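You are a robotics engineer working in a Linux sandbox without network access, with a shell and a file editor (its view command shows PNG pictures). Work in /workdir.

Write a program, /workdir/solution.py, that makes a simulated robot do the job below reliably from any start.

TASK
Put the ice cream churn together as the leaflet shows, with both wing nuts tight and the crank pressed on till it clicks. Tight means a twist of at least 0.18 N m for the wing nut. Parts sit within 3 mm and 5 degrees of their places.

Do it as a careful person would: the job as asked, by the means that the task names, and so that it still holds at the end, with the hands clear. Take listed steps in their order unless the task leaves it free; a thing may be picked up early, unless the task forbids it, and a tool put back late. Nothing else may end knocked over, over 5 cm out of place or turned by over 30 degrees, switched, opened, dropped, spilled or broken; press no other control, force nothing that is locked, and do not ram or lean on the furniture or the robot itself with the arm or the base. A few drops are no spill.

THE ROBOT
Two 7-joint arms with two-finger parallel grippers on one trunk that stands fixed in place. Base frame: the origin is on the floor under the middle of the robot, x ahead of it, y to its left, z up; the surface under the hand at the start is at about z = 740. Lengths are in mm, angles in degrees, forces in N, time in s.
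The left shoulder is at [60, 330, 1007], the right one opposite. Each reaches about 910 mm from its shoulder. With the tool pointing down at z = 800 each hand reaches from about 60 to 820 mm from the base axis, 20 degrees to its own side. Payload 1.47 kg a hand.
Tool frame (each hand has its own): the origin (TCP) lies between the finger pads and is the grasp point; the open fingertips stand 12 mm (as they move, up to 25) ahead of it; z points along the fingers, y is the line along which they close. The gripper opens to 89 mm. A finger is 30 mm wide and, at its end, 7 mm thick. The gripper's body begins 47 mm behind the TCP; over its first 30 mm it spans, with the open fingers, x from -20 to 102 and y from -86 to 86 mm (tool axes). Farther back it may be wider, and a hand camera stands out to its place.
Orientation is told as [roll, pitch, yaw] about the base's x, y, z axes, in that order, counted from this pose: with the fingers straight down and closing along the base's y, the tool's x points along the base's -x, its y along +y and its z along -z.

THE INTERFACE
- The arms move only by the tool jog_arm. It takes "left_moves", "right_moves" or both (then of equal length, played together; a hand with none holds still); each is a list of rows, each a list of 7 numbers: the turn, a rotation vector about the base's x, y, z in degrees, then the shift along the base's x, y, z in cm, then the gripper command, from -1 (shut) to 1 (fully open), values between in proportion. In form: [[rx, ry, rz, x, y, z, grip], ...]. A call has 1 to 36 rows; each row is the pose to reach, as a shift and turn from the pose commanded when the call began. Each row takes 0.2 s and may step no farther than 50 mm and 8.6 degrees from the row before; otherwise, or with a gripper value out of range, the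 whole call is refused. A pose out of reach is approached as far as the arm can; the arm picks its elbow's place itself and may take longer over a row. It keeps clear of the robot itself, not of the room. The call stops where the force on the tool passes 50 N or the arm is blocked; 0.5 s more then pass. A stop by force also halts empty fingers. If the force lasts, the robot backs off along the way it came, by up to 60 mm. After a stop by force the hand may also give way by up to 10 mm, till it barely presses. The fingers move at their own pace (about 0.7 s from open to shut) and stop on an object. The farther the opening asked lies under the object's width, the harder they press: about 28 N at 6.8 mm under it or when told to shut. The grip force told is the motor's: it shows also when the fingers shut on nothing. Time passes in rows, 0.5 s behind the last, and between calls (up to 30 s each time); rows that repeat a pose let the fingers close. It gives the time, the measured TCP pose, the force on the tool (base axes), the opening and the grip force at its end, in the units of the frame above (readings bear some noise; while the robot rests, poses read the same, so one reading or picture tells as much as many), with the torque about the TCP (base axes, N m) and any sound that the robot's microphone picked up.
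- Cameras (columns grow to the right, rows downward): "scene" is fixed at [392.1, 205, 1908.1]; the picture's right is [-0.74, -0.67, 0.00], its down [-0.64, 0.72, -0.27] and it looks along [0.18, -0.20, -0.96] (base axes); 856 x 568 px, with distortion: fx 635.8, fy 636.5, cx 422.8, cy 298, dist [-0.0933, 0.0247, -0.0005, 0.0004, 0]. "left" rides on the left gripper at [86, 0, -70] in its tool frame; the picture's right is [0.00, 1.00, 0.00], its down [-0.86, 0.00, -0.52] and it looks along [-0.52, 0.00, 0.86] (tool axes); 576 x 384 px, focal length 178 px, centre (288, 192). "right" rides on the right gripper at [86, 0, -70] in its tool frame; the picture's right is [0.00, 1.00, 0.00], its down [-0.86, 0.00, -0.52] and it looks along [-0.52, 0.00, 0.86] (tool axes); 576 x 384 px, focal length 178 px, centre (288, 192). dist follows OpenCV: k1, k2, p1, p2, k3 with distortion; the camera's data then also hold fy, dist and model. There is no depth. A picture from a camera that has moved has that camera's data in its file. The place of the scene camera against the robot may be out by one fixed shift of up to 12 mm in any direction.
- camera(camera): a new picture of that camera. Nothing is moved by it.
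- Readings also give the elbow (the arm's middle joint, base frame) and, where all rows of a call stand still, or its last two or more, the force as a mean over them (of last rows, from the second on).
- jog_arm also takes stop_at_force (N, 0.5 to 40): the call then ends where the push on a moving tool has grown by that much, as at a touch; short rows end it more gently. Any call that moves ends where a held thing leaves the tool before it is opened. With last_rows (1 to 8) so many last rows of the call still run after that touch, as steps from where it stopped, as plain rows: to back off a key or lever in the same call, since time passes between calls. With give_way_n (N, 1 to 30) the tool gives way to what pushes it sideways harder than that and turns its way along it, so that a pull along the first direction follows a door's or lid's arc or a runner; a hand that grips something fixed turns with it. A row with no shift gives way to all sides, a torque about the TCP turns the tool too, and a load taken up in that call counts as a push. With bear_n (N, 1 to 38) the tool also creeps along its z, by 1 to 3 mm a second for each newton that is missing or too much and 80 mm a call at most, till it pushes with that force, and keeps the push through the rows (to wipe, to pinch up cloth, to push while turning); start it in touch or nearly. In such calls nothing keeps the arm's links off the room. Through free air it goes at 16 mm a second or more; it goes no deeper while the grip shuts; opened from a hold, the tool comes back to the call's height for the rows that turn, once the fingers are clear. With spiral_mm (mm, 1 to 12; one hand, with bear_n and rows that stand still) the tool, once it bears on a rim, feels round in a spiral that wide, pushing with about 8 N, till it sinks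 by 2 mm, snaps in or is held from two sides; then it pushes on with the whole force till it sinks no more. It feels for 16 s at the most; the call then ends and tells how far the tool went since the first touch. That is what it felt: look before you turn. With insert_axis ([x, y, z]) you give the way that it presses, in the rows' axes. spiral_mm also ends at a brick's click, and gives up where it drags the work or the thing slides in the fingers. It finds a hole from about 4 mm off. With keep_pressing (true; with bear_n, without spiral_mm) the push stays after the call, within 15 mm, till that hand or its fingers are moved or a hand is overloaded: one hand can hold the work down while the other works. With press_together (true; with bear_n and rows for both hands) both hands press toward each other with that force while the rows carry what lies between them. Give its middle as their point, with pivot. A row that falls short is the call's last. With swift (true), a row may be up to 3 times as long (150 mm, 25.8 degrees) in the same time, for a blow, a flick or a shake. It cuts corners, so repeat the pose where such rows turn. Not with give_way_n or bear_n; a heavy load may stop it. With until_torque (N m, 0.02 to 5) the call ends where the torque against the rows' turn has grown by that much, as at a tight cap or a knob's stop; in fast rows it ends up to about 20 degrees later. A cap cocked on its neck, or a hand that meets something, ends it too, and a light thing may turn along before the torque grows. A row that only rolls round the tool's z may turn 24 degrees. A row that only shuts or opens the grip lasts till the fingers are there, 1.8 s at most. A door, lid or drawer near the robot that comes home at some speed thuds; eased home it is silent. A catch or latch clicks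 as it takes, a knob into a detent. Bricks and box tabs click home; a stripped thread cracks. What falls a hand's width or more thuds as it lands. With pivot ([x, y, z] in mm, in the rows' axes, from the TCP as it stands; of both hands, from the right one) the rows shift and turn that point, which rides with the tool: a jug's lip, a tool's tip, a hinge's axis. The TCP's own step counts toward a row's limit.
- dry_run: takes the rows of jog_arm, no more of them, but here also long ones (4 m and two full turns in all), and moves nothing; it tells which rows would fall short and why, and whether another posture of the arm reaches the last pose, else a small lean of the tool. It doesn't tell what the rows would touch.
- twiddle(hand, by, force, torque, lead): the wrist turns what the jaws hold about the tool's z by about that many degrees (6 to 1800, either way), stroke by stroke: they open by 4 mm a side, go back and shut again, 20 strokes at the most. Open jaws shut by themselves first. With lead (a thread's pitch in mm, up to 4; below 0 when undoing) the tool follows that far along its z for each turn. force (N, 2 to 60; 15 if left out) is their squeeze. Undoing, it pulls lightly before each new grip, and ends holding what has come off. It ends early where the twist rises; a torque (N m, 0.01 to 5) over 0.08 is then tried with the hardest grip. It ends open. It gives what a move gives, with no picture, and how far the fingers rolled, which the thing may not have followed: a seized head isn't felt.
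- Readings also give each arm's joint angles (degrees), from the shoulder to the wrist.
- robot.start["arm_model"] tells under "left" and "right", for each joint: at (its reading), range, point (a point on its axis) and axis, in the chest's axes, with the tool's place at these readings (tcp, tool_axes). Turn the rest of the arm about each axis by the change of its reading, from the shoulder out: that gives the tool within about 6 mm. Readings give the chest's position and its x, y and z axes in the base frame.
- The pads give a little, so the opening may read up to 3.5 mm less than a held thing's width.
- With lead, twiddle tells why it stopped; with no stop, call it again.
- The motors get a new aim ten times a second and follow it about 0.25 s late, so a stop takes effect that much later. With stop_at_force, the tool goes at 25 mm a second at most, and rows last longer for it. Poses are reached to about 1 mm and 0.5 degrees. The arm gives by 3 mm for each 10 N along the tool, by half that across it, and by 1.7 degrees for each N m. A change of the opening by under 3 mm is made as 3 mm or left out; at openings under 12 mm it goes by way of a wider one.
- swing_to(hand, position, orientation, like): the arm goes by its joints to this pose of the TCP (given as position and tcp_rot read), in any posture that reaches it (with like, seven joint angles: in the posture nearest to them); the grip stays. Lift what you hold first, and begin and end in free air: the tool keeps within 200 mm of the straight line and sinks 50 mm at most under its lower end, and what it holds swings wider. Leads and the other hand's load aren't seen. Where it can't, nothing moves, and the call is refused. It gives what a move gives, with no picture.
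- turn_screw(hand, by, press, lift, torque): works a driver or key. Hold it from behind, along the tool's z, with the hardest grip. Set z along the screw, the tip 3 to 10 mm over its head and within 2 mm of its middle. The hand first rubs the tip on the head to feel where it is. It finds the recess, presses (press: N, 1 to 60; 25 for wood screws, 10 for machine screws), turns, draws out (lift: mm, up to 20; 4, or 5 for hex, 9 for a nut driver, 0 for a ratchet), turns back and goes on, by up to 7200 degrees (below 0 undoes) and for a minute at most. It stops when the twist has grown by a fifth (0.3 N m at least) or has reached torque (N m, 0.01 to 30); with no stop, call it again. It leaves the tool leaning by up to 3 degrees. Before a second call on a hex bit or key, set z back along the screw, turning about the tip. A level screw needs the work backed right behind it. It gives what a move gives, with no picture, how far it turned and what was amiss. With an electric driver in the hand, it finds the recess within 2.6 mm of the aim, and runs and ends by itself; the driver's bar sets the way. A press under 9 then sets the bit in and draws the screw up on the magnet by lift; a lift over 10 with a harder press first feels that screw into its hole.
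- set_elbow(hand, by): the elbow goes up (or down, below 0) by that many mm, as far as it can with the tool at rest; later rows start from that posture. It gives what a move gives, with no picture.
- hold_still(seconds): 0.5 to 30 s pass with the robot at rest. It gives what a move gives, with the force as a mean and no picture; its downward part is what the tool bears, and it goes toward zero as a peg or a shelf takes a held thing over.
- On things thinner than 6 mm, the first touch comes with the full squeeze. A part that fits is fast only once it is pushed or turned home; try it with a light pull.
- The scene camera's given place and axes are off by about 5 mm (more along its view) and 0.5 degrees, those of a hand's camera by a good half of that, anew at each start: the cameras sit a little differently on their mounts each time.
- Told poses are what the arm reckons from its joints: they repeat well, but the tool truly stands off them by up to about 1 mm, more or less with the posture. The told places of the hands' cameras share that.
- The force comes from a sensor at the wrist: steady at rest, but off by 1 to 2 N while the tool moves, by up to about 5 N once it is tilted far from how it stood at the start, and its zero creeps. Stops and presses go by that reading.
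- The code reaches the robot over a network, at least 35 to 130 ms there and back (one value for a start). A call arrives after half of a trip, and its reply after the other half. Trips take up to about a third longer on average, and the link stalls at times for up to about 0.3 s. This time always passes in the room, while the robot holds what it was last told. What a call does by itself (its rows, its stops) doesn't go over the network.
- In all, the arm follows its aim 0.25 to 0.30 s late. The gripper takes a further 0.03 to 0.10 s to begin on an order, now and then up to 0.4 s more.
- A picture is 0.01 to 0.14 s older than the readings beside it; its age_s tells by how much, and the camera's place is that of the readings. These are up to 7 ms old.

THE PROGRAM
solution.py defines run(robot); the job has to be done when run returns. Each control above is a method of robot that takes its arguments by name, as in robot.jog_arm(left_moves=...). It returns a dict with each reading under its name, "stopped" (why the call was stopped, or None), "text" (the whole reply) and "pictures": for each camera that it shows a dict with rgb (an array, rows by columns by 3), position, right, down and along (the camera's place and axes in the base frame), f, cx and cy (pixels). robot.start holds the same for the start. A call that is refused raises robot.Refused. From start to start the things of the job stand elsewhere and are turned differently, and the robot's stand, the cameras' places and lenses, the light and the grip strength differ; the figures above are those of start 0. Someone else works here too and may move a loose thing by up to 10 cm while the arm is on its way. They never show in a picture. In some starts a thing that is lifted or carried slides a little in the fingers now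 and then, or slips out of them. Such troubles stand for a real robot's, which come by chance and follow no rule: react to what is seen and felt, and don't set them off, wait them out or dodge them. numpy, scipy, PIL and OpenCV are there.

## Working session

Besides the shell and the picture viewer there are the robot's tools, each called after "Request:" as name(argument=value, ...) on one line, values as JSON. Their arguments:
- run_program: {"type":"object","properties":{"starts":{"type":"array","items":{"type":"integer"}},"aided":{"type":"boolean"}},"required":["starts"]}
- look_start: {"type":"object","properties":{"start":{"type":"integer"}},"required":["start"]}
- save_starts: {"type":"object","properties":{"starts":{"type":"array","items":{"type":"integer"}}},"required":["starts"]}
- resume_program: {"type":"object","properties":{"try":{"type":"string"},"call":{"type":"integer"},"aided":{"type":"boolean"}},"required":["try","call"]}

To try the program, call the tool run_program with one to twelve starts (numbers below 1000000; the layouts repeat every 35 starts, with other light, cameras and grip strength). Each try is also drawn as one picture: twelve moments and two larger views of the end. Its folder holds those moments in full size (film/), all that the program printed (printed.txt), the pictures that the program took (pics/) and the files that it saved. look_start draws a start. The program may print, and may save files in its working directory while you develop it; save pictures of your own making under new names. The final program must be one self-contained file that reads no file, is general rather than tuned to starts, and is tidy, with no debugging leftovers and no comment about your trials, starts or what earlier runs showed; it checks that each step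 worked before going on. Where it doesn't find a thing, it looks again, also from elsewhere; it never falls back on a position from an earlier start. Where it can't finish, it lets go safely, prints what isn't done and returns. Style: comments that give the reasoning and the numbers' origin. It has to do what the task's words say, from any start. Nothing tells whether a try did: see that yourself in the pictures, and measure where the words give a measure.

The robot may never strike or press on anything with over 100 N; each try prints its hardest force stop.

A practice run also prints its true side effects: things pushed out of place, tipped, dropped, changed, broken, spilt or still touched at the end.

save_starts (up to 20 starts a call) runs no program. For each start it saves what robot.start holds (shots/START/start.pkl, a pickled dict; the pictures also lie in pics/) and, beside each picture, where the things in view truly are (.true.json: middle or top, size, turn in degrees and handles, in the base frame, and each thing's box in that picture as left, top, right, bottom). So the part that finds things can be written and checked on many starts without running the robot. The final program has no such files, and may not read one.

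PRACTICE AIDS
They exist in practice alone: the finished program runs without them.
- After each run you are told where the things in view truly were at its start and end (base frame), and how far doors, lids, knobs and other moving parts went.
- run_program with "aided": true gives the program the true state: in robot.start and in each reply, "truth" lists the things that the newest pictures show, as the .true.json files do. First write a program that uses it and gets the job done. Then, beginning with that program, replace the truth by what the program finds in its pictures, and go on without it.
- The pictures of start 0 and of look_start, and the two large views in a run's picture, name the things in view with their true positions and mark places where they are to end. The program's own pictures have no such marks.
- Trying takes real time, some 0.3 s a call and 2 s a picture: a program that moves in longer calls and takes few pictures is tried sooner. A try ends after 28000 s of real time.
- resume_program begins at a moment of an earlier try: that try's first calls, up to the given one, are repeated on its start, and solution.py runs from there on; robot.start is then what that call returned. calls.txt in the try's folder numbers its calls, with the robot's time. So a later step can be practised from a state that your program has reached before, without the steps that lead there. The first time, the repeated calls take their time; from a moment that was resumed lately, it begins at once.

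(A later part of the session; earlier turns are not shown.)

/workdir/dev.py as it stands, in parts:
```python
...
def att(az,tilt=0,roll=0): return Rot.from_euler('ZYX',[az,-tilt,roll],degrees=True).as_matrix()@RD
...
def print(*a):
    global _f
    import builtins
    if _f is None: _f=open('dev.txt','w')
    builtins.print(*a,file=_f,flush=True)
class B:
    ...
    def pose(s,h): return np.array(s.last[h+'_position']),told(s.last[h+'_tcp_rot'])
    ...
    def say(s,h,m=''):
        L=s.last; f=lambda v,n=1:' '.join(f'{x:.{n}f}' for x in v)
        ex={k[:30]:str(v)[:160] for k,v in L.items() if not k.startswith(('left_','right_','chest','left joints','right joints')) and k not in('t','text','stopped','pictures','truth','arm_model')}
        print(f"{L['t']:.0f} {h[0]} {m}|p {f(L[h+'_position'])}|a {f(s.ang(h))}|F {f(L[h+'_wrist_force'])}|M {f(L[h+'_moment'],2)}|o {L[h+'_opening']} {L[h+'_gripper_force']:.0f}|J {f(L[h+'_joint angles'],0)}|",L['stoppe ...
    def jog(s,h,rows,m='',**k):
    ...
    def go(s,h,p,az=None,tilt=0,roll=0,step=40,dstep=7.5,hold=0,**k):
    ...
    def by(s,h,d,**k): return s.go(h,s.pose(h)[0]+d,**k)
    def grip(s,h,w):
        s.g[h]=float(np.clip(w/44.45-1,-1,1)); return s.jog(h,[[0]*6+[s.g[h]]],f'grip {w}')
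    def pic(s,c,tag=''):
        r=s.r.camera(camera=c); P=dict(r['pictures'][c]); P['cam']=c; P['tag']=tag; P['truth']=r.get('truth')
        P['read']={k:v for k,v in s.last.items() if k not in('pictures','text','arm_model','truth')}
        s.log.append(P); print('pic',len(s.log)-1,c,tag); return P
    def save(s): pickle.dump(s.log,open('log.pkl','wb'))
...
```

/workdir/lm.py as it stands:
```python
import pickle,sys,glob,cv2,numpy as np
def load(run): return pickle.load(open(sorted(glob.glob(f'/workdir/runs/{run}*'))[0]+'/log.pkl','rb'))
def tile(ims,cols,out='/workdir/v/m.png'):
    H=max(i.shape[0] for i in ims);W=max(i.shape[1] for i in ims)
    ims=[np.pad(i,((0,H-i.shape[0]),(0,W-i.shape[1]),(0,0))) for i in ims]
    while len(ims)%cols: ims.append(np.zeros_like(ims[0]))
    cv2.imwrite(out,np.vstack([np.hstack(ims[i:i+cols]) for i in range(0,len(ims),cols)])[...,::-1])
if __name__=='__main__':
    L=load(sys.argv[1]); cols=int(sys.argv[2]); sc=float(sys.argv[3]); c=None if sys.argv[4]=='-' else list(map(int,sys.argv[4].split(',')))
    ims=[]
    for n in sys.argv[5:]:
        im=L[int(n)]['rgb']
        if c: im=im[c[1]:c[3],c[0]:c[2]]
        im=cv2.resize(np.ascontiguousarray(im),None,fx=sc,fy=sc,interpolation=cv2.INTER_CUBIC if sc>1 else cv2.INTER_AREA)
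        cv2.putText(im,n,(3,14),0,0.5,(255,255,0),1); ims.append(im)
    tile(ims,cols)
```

View /workdir/v/m.png

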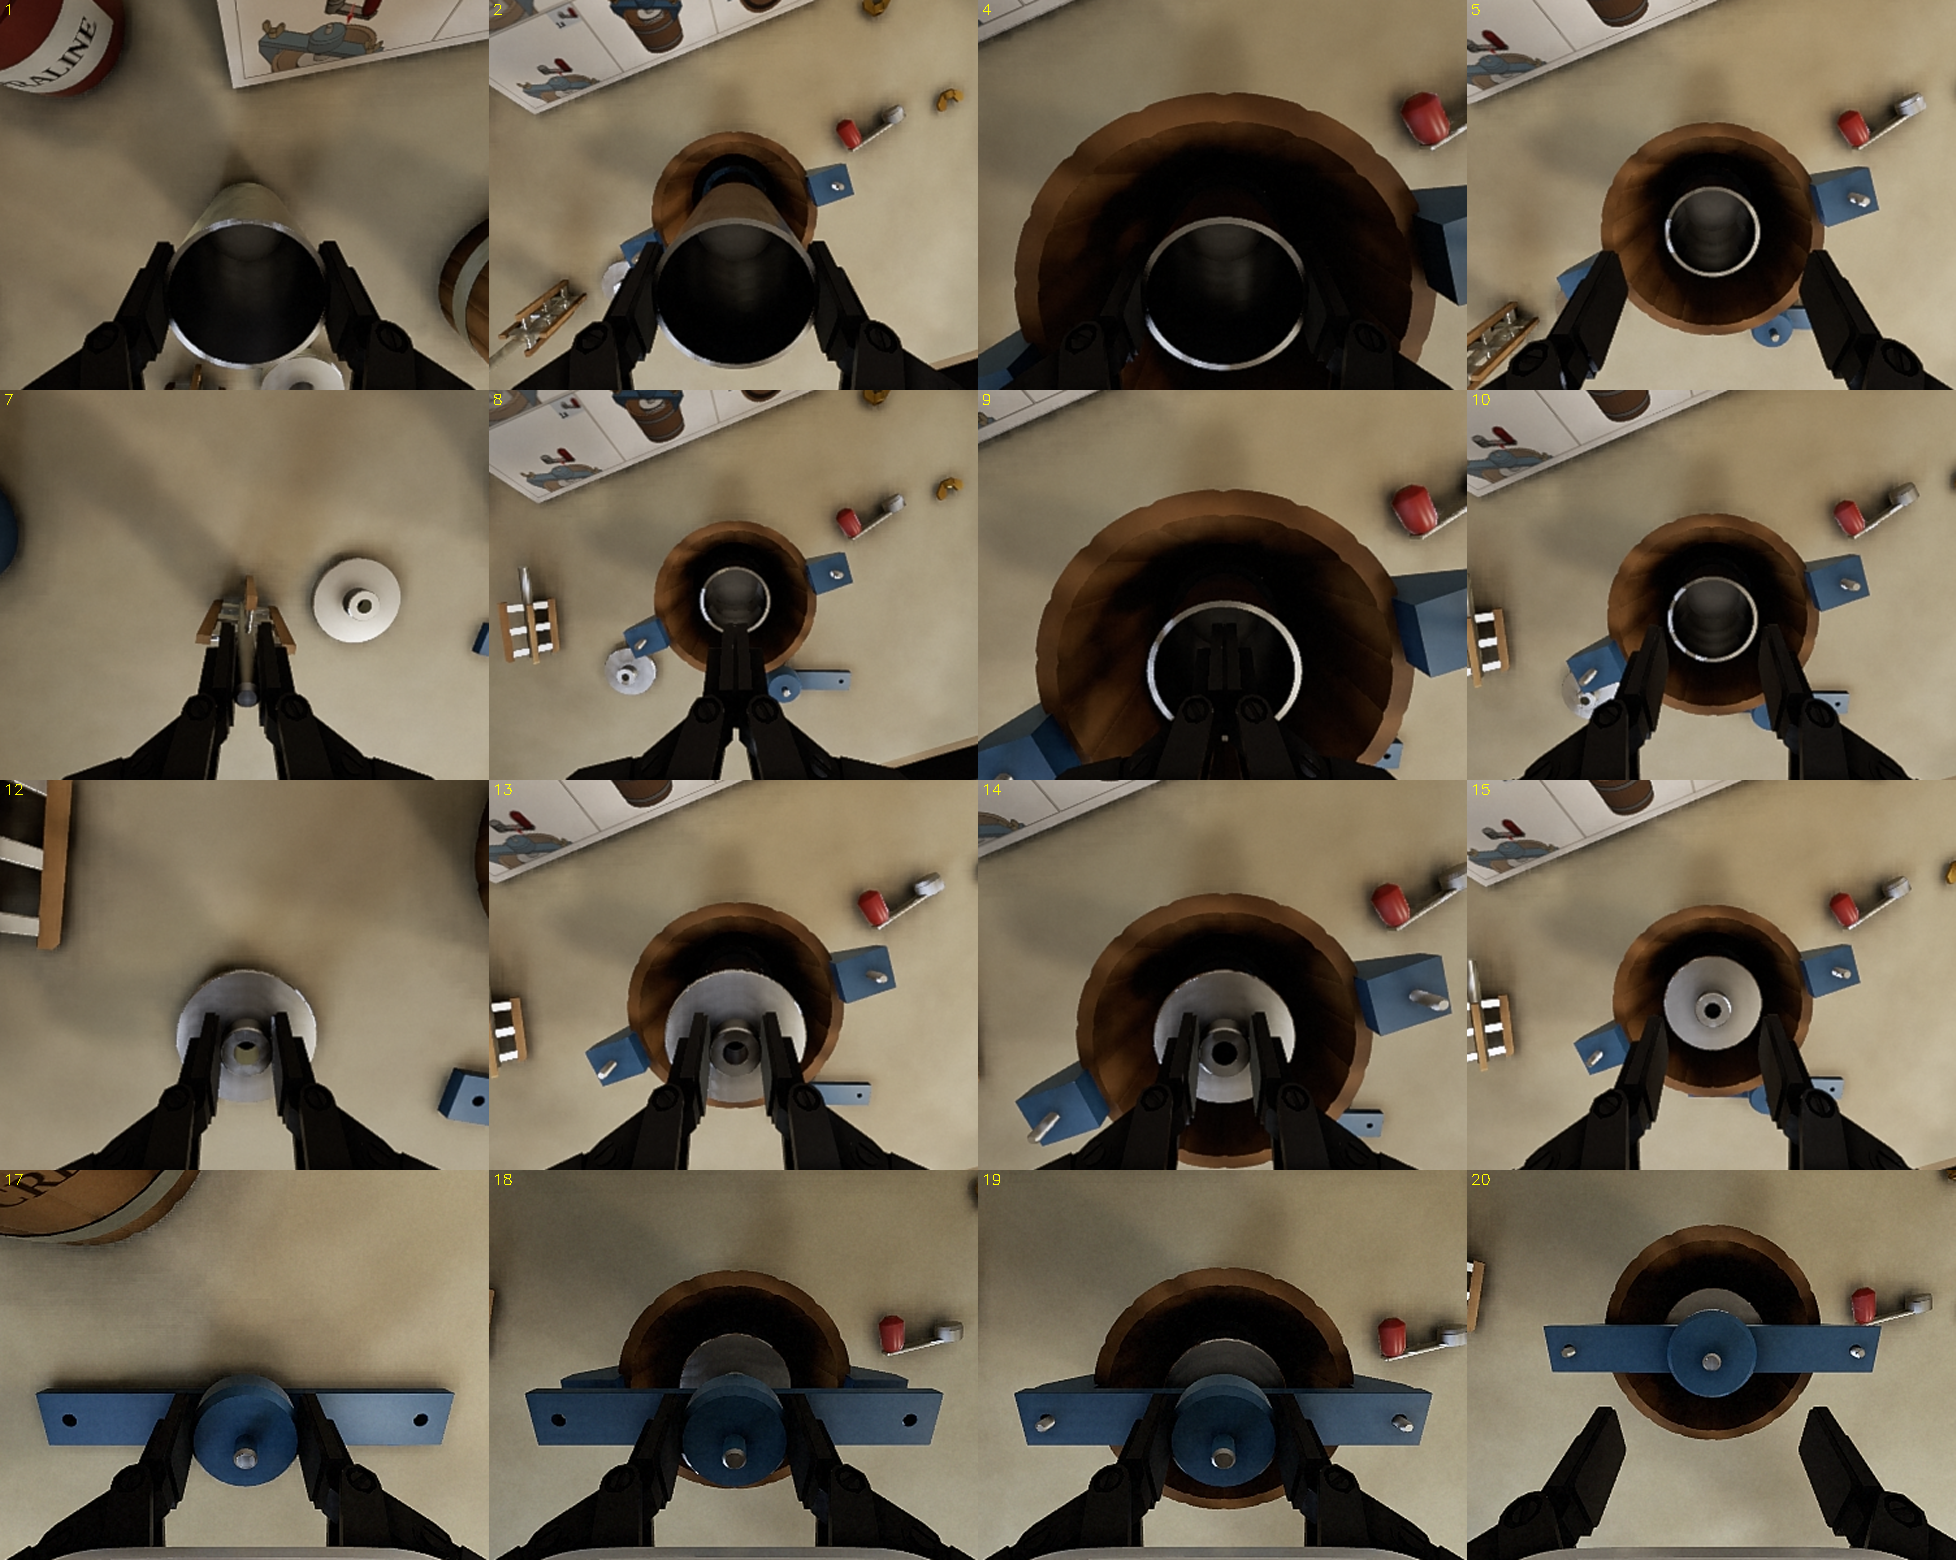

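```bash
cd /workdir; grep -A7 'dasher pre' runs/007_start0/dev.txt | cut -c1-420; grep -B1 'can seated' runs/007_start0/dev.txt | cut -c100-700; grep -n -B1 -A2 'bridge held' runs/007_start0/dev.txt | cut -c1-200; sed -n 24,34p runs/007_start0/calls.txt; tail -3 runs/007_start0/calls.txt
```

```text
pic 6 left dasher pre
28 l grip 0|p 591.1 312.6 866.4|a -9.9 19.8 0.0|F -0.1 0.1 0.0|M -0.02 0.00 -0.01|o 11.9 28|J 2 9 0 131 8 20 -15|  
pic 7 left dasher held
30 l go 591.0 313.0 1030.0|p 591.2 312.8 1030.4|a -10.1 20.2 0.2|F 0.0 -0.1 0.1|M 0.00 0.02 -0.01|o 0.0 23|J 2 -4 -1 118 4 46 -12| stopped in row 5 (left hand): the held thing left the tool; the commanded pose is now the measured one {'heard': 'thud', 'stopped in row 5 (left hand)': 'the held thing left the tool; the commanded pose is now the measured one'}
32 l go 655.0 0.0 1030.0|p 654.7 -0.0 1029.8|a -19.9 19.8 0.0|F -0.1 0.1 0.2|M -0.03 0.00 -0.01|o 0.0 23|J 22 26 11 78 -10 56 15|  
34 l go 655.0 0.0 995.0|p 655.2 0.5 994.4|a -20.0 19.9 0.0|F -0.3 -0.2 0.3|M 0.02 -0.02 0.01|o 0.0 22|J 21 27 11 84 -11 51 16|  
34 l go 655.0 0.0 995.0|p 654.4 -0.6 995.9|a -20.0 20.0 0.0|F -0.2 -0.2 0.1|M 0.01 -0.02 0.00|o 0.0 23|J 22 27 11 83 -11 51 16|  
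35 l go 655.0 0.0 995.0|p 655.4 0.3 994.6|a -20.0 20.0 0.0|F -0.1 0.0 0.2|M -0.01 0.00 0.00|o 0.0 22|J 21 27 11 83 -11 51 16|  
.6 28|J 25 36 5 94 -12 31 18| stopped in row 1 (left hand): the force on the tool changed by as much as was asked; the commanded pose now lies on the row's line, as far along as the tool got {'stopped in row 1 (left hand)': "the force on the tool changed by as much as was asked; the commanded pose now lies on the row's line, as far along as the tool got"}

55-77 r grip 0|p 478.3 -15.7 772.6|a -21.1 15.1 -0.1|F -1.2 0.8 4.2|M -0.42 0.25 -0.28|o 54.0 27|J 84 33 -43 123 18 27 52|  
56:pic 17 right bridge held
57-79 r go 478.0 -16.0 950.0|p 477.3 -16.9 948.6|a -20.8 15.0 -0.4|F 0.1 0.0 -4.0|M 0.02 0.02 -0.01|o 54.0 28|J 101 13 -63 115 -2 52 62|  
58-81 r go 655.0 0.0 950.0|p 655.0 1.2 950.4|a 0.1 14.9 -0.1|F 0.6 0.0 -3.8|M 0.01 0.10 0.00|o 54.0 28|J 59 40 -40 77 20 58 20|  
24 33.5 s jog_arm
25 34.4 s jog_arm
26 35.2 s jog_arm
27 35.3 s camera
28 41.3 s jog_arm
29 41.4 s camera
30 42.8 s jog_arm
31 44.1 s jog_arm
32 44.1 s camera
33 46.8 s jog_arm
34 49.4 s jog_arm
67 87.9 s camera
68 91.2 s jog_arm
69 91.3 s camera
```

```bash
cd /workdir
cat >> dev.py <<'EOF'
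def tip(w): return 11+np.sqrt(55**2-(w/2-8.2)**2)-41.3
def fine(b,h,p,*a,tol=.7):
    b.go(h,p,*a,hold=1)
    for _ in range(4):
        if np.linalg.norm(b.pose(h)[0]-p)<tol: break
        b.go(h,p,*a)
def dirv(a): return np.array([np.cos(np.radians(a)),np.sin(np.radians(a)),0])
__all__+=['tip','fine','dirv']
EOF
sed -i "s/ex={k\[:30\]:str(v)\[:160\] for k,v in L.items() if not k.startswith(('left_',/ex={k[:30]:str(v)[:200] for k,v in L.items() if not k.startswith(('stopped','left_',/; s/L\['stopped'\] or ''/(L['stopped'] or '')[:170].replace('the commanded pose now lies on','').replace('the force on the tool changed by as much as was asked','FORCE')/" dev.py
cat > solution.py <<'EOF'
import sys; sys.path.insert(0,'/workdir')
from dev import *
def run(robot):
    b=B(robot); h='right'; up=np.array([0,0,1.])
    W=np.array([450,-150,0.])
    # table touch
    b.grip(h,0); b.go(h,[450,-150,775],0,0); b.go(h,[450,-150,755],0,0,stop_at_force=3); b.by(h,[0,0,20]); b.grip(h,50); b.go(h,[450,-150,755],0,0,stop_at_force=3); b.by(h,[0,0,60])
    c=np.array([679.5,-325,747])+4.2*dirv(-170)
    p=c-att(10,0)@[0,0,tip(34)-5.5]
    b.go(h,p+60*up,10,0); fine(b,h,p,10,0); b.grip(h,0); b.pic(h,'nut held')
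    b.go(h,p+30*up,10,0); q=W+[0,0,p[2]]; b.go(h,q+30*up,-90,0); b.go(h,q-3*up,-90,0,stop_at_force=3); b.grip(h,50); b.by(h,30*up); b.pic(h,'laid')
    c=W+747*up; p=c-att(90,-6)@[-3,0,tip(34)-4.5]
    b.go(h,p+30*up,90,-6); fine(b,h,p,90,-6); b.pic(h,'pre'); b.grip(h,0); b.pic(h,'held')
    b.go(h,p+60*up,90,-6); p=W+755.9*up-att(90,78)@[-3,0,tip(34)-4.5]
    b.go(h,p+50*up,90,78); b.pic(h,'turned'); b.go(h,p+6*up,90,78); b.pic('scene'); b.go(h,p-4*up,90,78,stop_at_force=3); b.pic(h,'down'); b.grip(h,55); b.pic(h,'released')
    b.by(h,50*up); b.go(h,W+800*up,90,0); b.pic(h,'standing')
    b.save()
EOF
```

```text
(no output)
```

Request:
resume_program(try="007_start0", call=69, aided=true)

```text
start 0: the program ran to its end; ended at 139 s after 36 calls; force stops 0; side effects: none; picture: runs/008_start0/film.png
truly, at the start (base frame, mm): cream can middle [753.0, 233.0, 792.0], turned -37.0 degrees; dasher middle [591.0, 313.0, 809.0], turned 73.0 degrees; can lid middle [579.0, 209.0, 752.0], turned 76.0 degrees; gear bridge middle [478.0, -16.0, 761.0], turned 69.0 degrees; wing nut middle [680.0, -325.0, 747.0], turned -80.0 degrees; wing nut middle [826.0, -259.0, 747.0], turned 85.0 degrees; crank middle [689.0, -212.0, 752.0], turned 106.0 degrees; wafer tin middle [715.0, 560.0, 800.0], turned -62.0 degrees; toffee tin middle [715.0, -560.0, 790.0], turned -118.0 degrees; ice cream pail middle [655.0, 0.0, 816.0], turned -90.0 degrees; sprinkle crock middle [935.0, -345.0, 800.0], turned -107.0 degrees; cone tin middle [925.0, -520.0, 830.0], turned -116.0 degrees
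truly, at the end (base frame, mm): cream can middle [656.0, 0.0, 804.0], turned -47.0 degrees; dasher middle [722.0, 298.0, 764.0], turned 67.0 degrees; can lid middle [656.0, -1.0, 861.0], turned 66.0 degrees; gear bridge middle [656.0, 0.0, 898.0], turned 90.0 degrees; wing nut middle [471.0, -166.0, 746.0], turned 39.0 degrees; wing nut middle [826.0, -259.0, 747.0], turned 85.0 degrees; crank middle [689.0, -212.0, 752.0], turned 106.0 degrees; ice cream pail middle [655.0, 0.0, 816.0], turned -90.0 degrees; wafer tin middle [715.0, 560.0, 800.0], turned -62.0 degrees
```

```bash
cd /workdir; cut -c1-230 runs/008_start0/dev.txt | sed 's/|M [^|]*|/|/'; python3 lm.py 008 4 2 168,110,408,320 0 1 2 3 4 6 7 8; cp v/m.png v/a.png;  python3 lm.py 008 1 1.3 - 5
```

```text
94 r grip 0|p 500.4 -329.4 1001.1|a -0.3 0.3 0.0|F 0.0 -0.2 0.2|o 0.0 23|J 64 -14 -59 119 -13 69 11|  
96 r go 450.0 -150.0 775.0|p 450.1 -150.3 774.4|a 0.1 -0.2 -0.2|F 0.0 -0.2 0.1|o 0.0 23|J 71 19 -44 136 24 33 7|  
97 r go 450.0 -150.0 755.0|p 450.2 -148.9 763.7|a 0.3 -0.2 -0.1|F -0.5 -0.3 -0.1|o 0.0 22|J 69 20 -42 136 27 31 5| stopped in row 1 (right hand): FORCE;  the row's line, as far along as the tool got 
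98 r go 450.2 -148.9 783.7|p 449.3 -149.8 783.2|a 0.3 -0.1 -0.1|F 0.2 0.0 0.0|o 0.0 22|J 71 17 -45 136 22 34 9|  
99 r grip 50|p 449.5 -149.8 783.1|a 0.3 -0.2 -0.1|F 0.2 -0.2 -0.3|o 49.7 0|J 71 17 -45 136 22 34 9|  
101 r go 450.0 -150.0 755.0|p 450.1 -149.9 762.6|a 0.2 0.1 0.1|F -0.9 -0.6 1.1|o 49.7 0|J 68 20 -41 136 27 31 5| stopped in row 1 (right hand): FORCE;  the row's line, as far along as the tool got 
102 r go 450.1 -149.9 822.6|p 450.0 -150.0 821.2|a 0.3 0.2 0.2|F -0.2 -0.2 -0.4|o 49.7 0|J 75 9 -50 136 12 38 16|  
105 r go 675.4 -325.7 825.5|p 675.9 -324.2 827.3|a 9.6 -0.1 -0.0|F -0.3 0.0 0.3|o 49.7 0|J 29 43 -38 88 29 59 -26|  
106 r go 675.4 -325.7 765.5|p 674.7 -326.6 765.1|a 10.1 0.1 0.0|F 0.5 -0.2 0.0|o 49.7 0|J 28 49 -36 89 34 53 -29|  
108 r go 675.4 -325.7 765.5|p 675.9 -325.6 765.4|a 10.1 0.1 0.0|F 0.2 0.0 0.1|o 49.7 0|J 28 49 -36 89 34 53 -29|  
109 r grip 0|p 675.9 -325.6 765.4|a 10.1 0.1 0.0|F 0.3 -0.3 0.3|o 33.8 28|J 28 49 -36 89 34 53 -29|  
pic 0 right nut held
110 r go 675.4 -325.7 795.5|p 675.7 -326.4 796.1|a 10.1 -0.0 0.1|F 0.1 0.1 0.0|o 33.8 28|J 29 46 -37 89 32 56 -28|  
114 r go 450.0 -150.0 795.5|p 449.8 -150.0 794.7|a -90.4 -0.2 -0.3|F 0.5 -0.3 -0.2|o 33.8 28|J 94 28 -68 134 41 43 86|  
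116 r go 450.0 -150.0 762.5|p 449.7 -150.1 765.3|a -89.8 -0.1 0.3|F 0.5 -0.1 0.2|o 33.8 28|J 89 32 -62 134 47 39 81| stopped in row 1 (right hand): FORCE;  the row's line, as far along as the tool got 
117 r grip 50|p 449.7 -150.1 765.2|a -89.8 -0.1 0.3|F 0.5 0.0 -0.3|o 49.7 0|J 89 32 -62 134 47 39 81|  
118 r go 449.7 -150.1 795.2|p 449.1 -149.9 794.7|a -89.8 -0.2 0.3|F 0.4 0.1 -0.1|o 49.7 0|J 95 28 -69 135 41 42 85|  
pic 1 right laid
124 r go 450.0 -145.0 796.1|p 450.4 -144.5 796.9|a 90.1 -5.9 -0.2|F 0.2 0.5 -0.3|o 49.7 0|J 67 15 -39 134 6 37 -67|  
125 r go 450.0 -145.0 766.1|p 450.0 -145.7 765.9|a 89.9 -6.0 0.0|F 0.3 -0.2 0.0|o 49.7 0|J 64 20 -36 134 11 33 -70|  
125 r go 450.0 -145.0 766.1|p 450.4 -145.2 766.1|a 89.9 -6.0 0.0|F 0.1 -0.7 -0.3|o 49.7 0|J 64 20 -36 134 11 33 -70|  
pic 2 right pre
127 r grip 0|p 452.3 -143.1 771.3|a 89.9 -5.8 0.1|F -0.9 -0.9 9.7|o 22.3 28|J 64 19 -36 134 11 34 -70|  
pic 3 right held
128 r go 450.0 -145.0 826.1|p 447.7 -146.9 821.3|a 89.9 -5.9 -0.1|F -0.2 -0.1 -0.5|o 14.0 28|J 68 10 -40 134 2 41 -64|  
131 r go 450.0 -168.4 812.9|p 450.7 -167.9 812.7|a 91.2 78.0 -1.1|F 0.9 0.1 -0.3|o 14.0 28|J 20 34 -32 131 86 97 -164|  
pic 4 right turned
132 r go 450.0 -168.4 768.9|p 451.1 -165.8 773.7|a 90.8 76.2 -0.5|F -0.2 5.3 18.1|o 14.0 28|J 21 41 -31 129 88 96 -167|  
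pic 5 scene 
133 r go 450.0 -168.4 758.9|p 450.9 -166.1 774.1|a 90.0 76.4 0.2|F 1.2 1.5 3.3|o 14.0 28|J 21 41 -31 129 88 97 -167| stopped in row 1 (right hand): FORCE;  the row's line, as far along as the tool got 
pic 6 right down
135 r grip 55|p 450.7 -166.2 773.8|a 89.8 76.2 0.4|F 0.1 0.4 0.1|o 54.7 0|J 21 41 -31 129 88 96 -167|  
pic 7 right released
136 r go 450.7 -166.2 823.8|p 449.4 -167.5 823.4|a 89.9 77.6 0.3|F -0.1 0.9 0.0|o 54.7 0|J 22 32 -33 132 85 96 -162|  
139 r go 450.0 -150.0 800.0|p 450.9 -151.0 801.0|a 89.8 0.3 -0.2|F 0.4 0.1 0.1|o 54.7 0|J 70 13 -44 137 16 35 -77|  
pic 8 right standing
```

View /workdir/v/a.png

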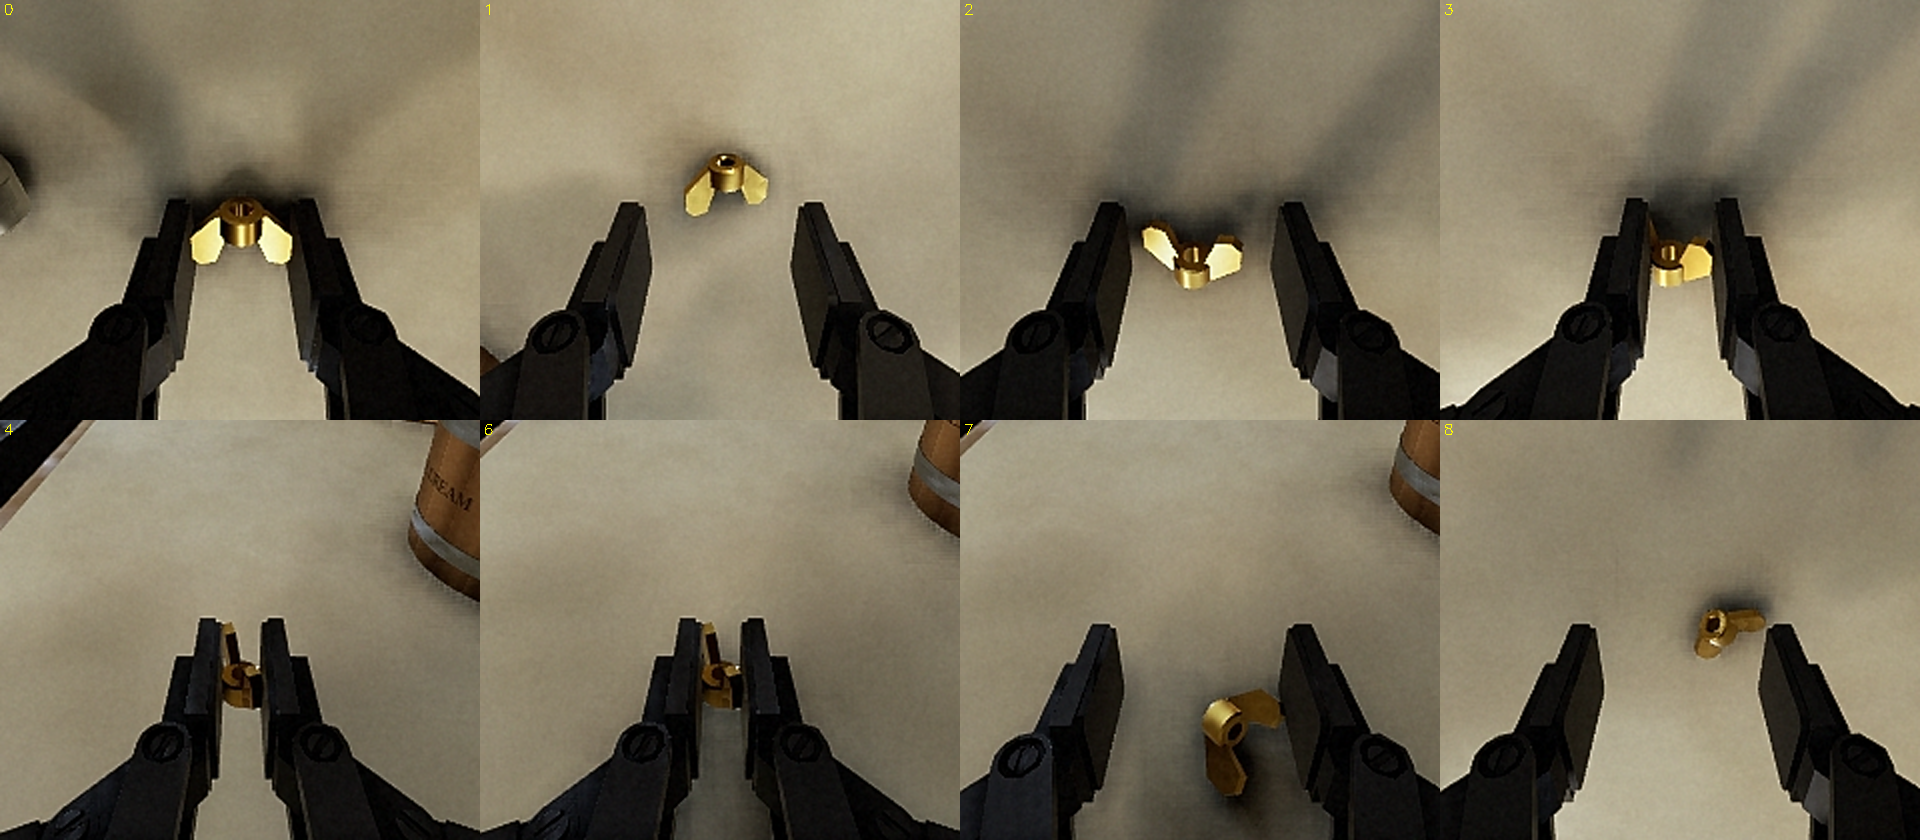

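```bash
cd /workdir
cat > solution.py <<'EOF'
import sys; sys.path.insert(0,'/workdir')
from dev import *
def run(robot):
    b=B(robot); h='right'; up=np.array([0,0,1.])
    W=np.array([450,-150,0.])
    b.grip(h,50)
    for t in (60,70):
        b.go(h,[450,-150,800],60,t); b.go(h,[450,-150,750],60,t,stop_at_force=2); b.by(h,[0,0,20])
    b.go(h,[450,-250,850],0,0)
    c=np.array([679.5,-325,747])+4.2*dirv(-170); G=np.array([-8,0,tip(34)-5.8])
    p=c-att(-170,0)@G
    b.go(h,[600,-325,850],-170,0);b.go(h,p+60*up,-170,0); fine(b,h,p,-170,0,tol=.5); b.grip(h,0); b.pic(h,'nut held')
    b.go(h,p+30*up,-170,0); b.go(h,W+800*up,60,0); p=W+756.6*up-att(60,68)@G
    b.go(h,p+30*up,60,68); b.pic(h,'turned'); b.go(h,p+6*up,60,68); b.go(h,p-4*up,60,68,stop_at_force=2); b.pic(h,'down'); b.grip(h,55); b.pic(h,'released')
    b.by(h,50*up); b.go(h,W+800*up,60,0); b.pic(h,'standing')
    b.save()
EOF
```

```text
(no output)
```

Request:
resume_program(try="007_start0", call=69, aided=true)

```text
start 0: the program ran to its end; ended at 138 s after 29 calls; force stops 0; side effects: none; picture: runs/009_start0/film.png
truly, at the start (base frame, mm): cream can middle [753.0, 233.0, 792.0], turned -37.0 degrees; dasher middle [591.0, 313.0, 809.0], turned 73.0 degrees; can lid middle [579.0, 209.0, 752.0], turned 76.0 degrees; gear bridge middle [478.0, -16.0, 761.0], turned 69.0 degrees; wing nut middle [680.0, -325.0, 747.0], turned -80.0 degrees; wing nut middle [826.0, -259.0, 747.0], turned 85.0 degrees; crank middle [689.0, -212.0, 752.0], turned 106.0 degrees; wafer tin middle [715.0, 560.0, 800.0], turned -62.0 degrees; toffee tin middle [715.0, -560.0, 790.0], turned -118.0 degrees; ice cream pail middle [655.0, 0.0, 816.0], turned -90.0 degrees; sprinkle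 crock middle [935.0, -345.0, 800.0], turned -107.0 degrees; cone tin middle [925.0, -520.0, 830.0], turned -116.0 degrees
truly, at the end (base frame, mm): cream can middle [656.0, 0.0, 804.0], turned -47.0 degrees; dasher middle [722.0, 298.0, 764.0], turned 67.0 degrees; can lid middle [656.0, -1.0, 861.0], turned 66.0 degrees; gear bridge middle [656.0, 0.0, 898.0], turned 90.0 degrees; wing nut middle [545.0, -232.0, 746.0], turned 38.0 degrees; wing nut middle [826.0, -259.0, 747.0], turned 85.0 degrees; crank middle [689.0, -212.0, 752.0], turned 106.0 degrees; ice cream pail middle [655.0, 0.0, 816.0], turned -90.0 degrees; wafer tin middle [715.0, 560.0, 800.0], turned -62.0 degrees
```

```bash
cd /workdir; cut -c1-230 runs/009_start0/dev.txt | sed 's/|J [^|]*|/|/' | grep -E 'stopped|grip|675|683'; python3 lm.py 009 5 1.6 168,110,408,320 0 1 2 3 4; tail -1 runs/009_start0/calls.txt; python3 -c "
from lm import *
print([t for t in load('009')[-1]['truth'] if 'nut' in t['name']])"
```

```text
93 r grip 50|p 500.4 -329.4 1001.1|a -0.3 0.3 0.0|F 0.1 -0.1 0.2|M 0.03 0.02 0.00|o 49.7 0|  
99 r go 450.0 -150.0 750.0|p 451.1 -150.0 764.8|a 60.3 59.9 -0.3|F 0.2 -0.4 0.2|M -0.03 0.01 -0.03|o 49.7 0| stopped in row 2 (right hand): FORCE;  the row's line, as far along as the tool got 
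102 r go 450.0 -150.0 750.0|p 449.6 -149.2 778.4|a 59.9 70.2 0.1|F 0.1 0.4 -0.5|M -0.02 -0.02 -0.07|o 49.7 0| stopped in row 2 (right hand): the arm was blocked; the commanded pose is now the measure
120 r grip 0|p 667.5 -327.3 766.2|a -170.0 0.2 0.6|F 0.2 0.0 0.3|M -0.01 0.04 0.00|o 33.8 28|  {'stops so far': '1'}
126 r go 450.0 -150.0 800.0|p 526.5 -212.3 798.0|a -21.3 -0.0 -0.4|F -0.1 0.0 -0.1|M 0.02 -0.02 0.00|o 0.0 23| stopped in row 21 (right hand): the held thing left the tool; the commanded pose is now the me
133 r grip 55|p 443.3 -161.7 766.4|a 60.4 67.8 -0.5|F 0.6 0.7 -0.5|M -0.05 0.01 -0.04|o 55.1 0|  {'stops so far': '1'}
98 137.4 s camera
[{'name': 'wing nut', 'centre': [545.0, -232.0, 746.0], 'size': [34.0, 14.0, 22.0], 'yaw': 38.0, 'tilt': 113, 'foot_top_z': [735.0, 757.0]}, {'name': 'wing nut', 'centre': [826.0, -259.0, 747.0], 'size': [34.0, 14.0, 22.0], 'yaw': 85.0, 'tilt': 90, 'foot_top_z': [740.0, 754.0]}]
```

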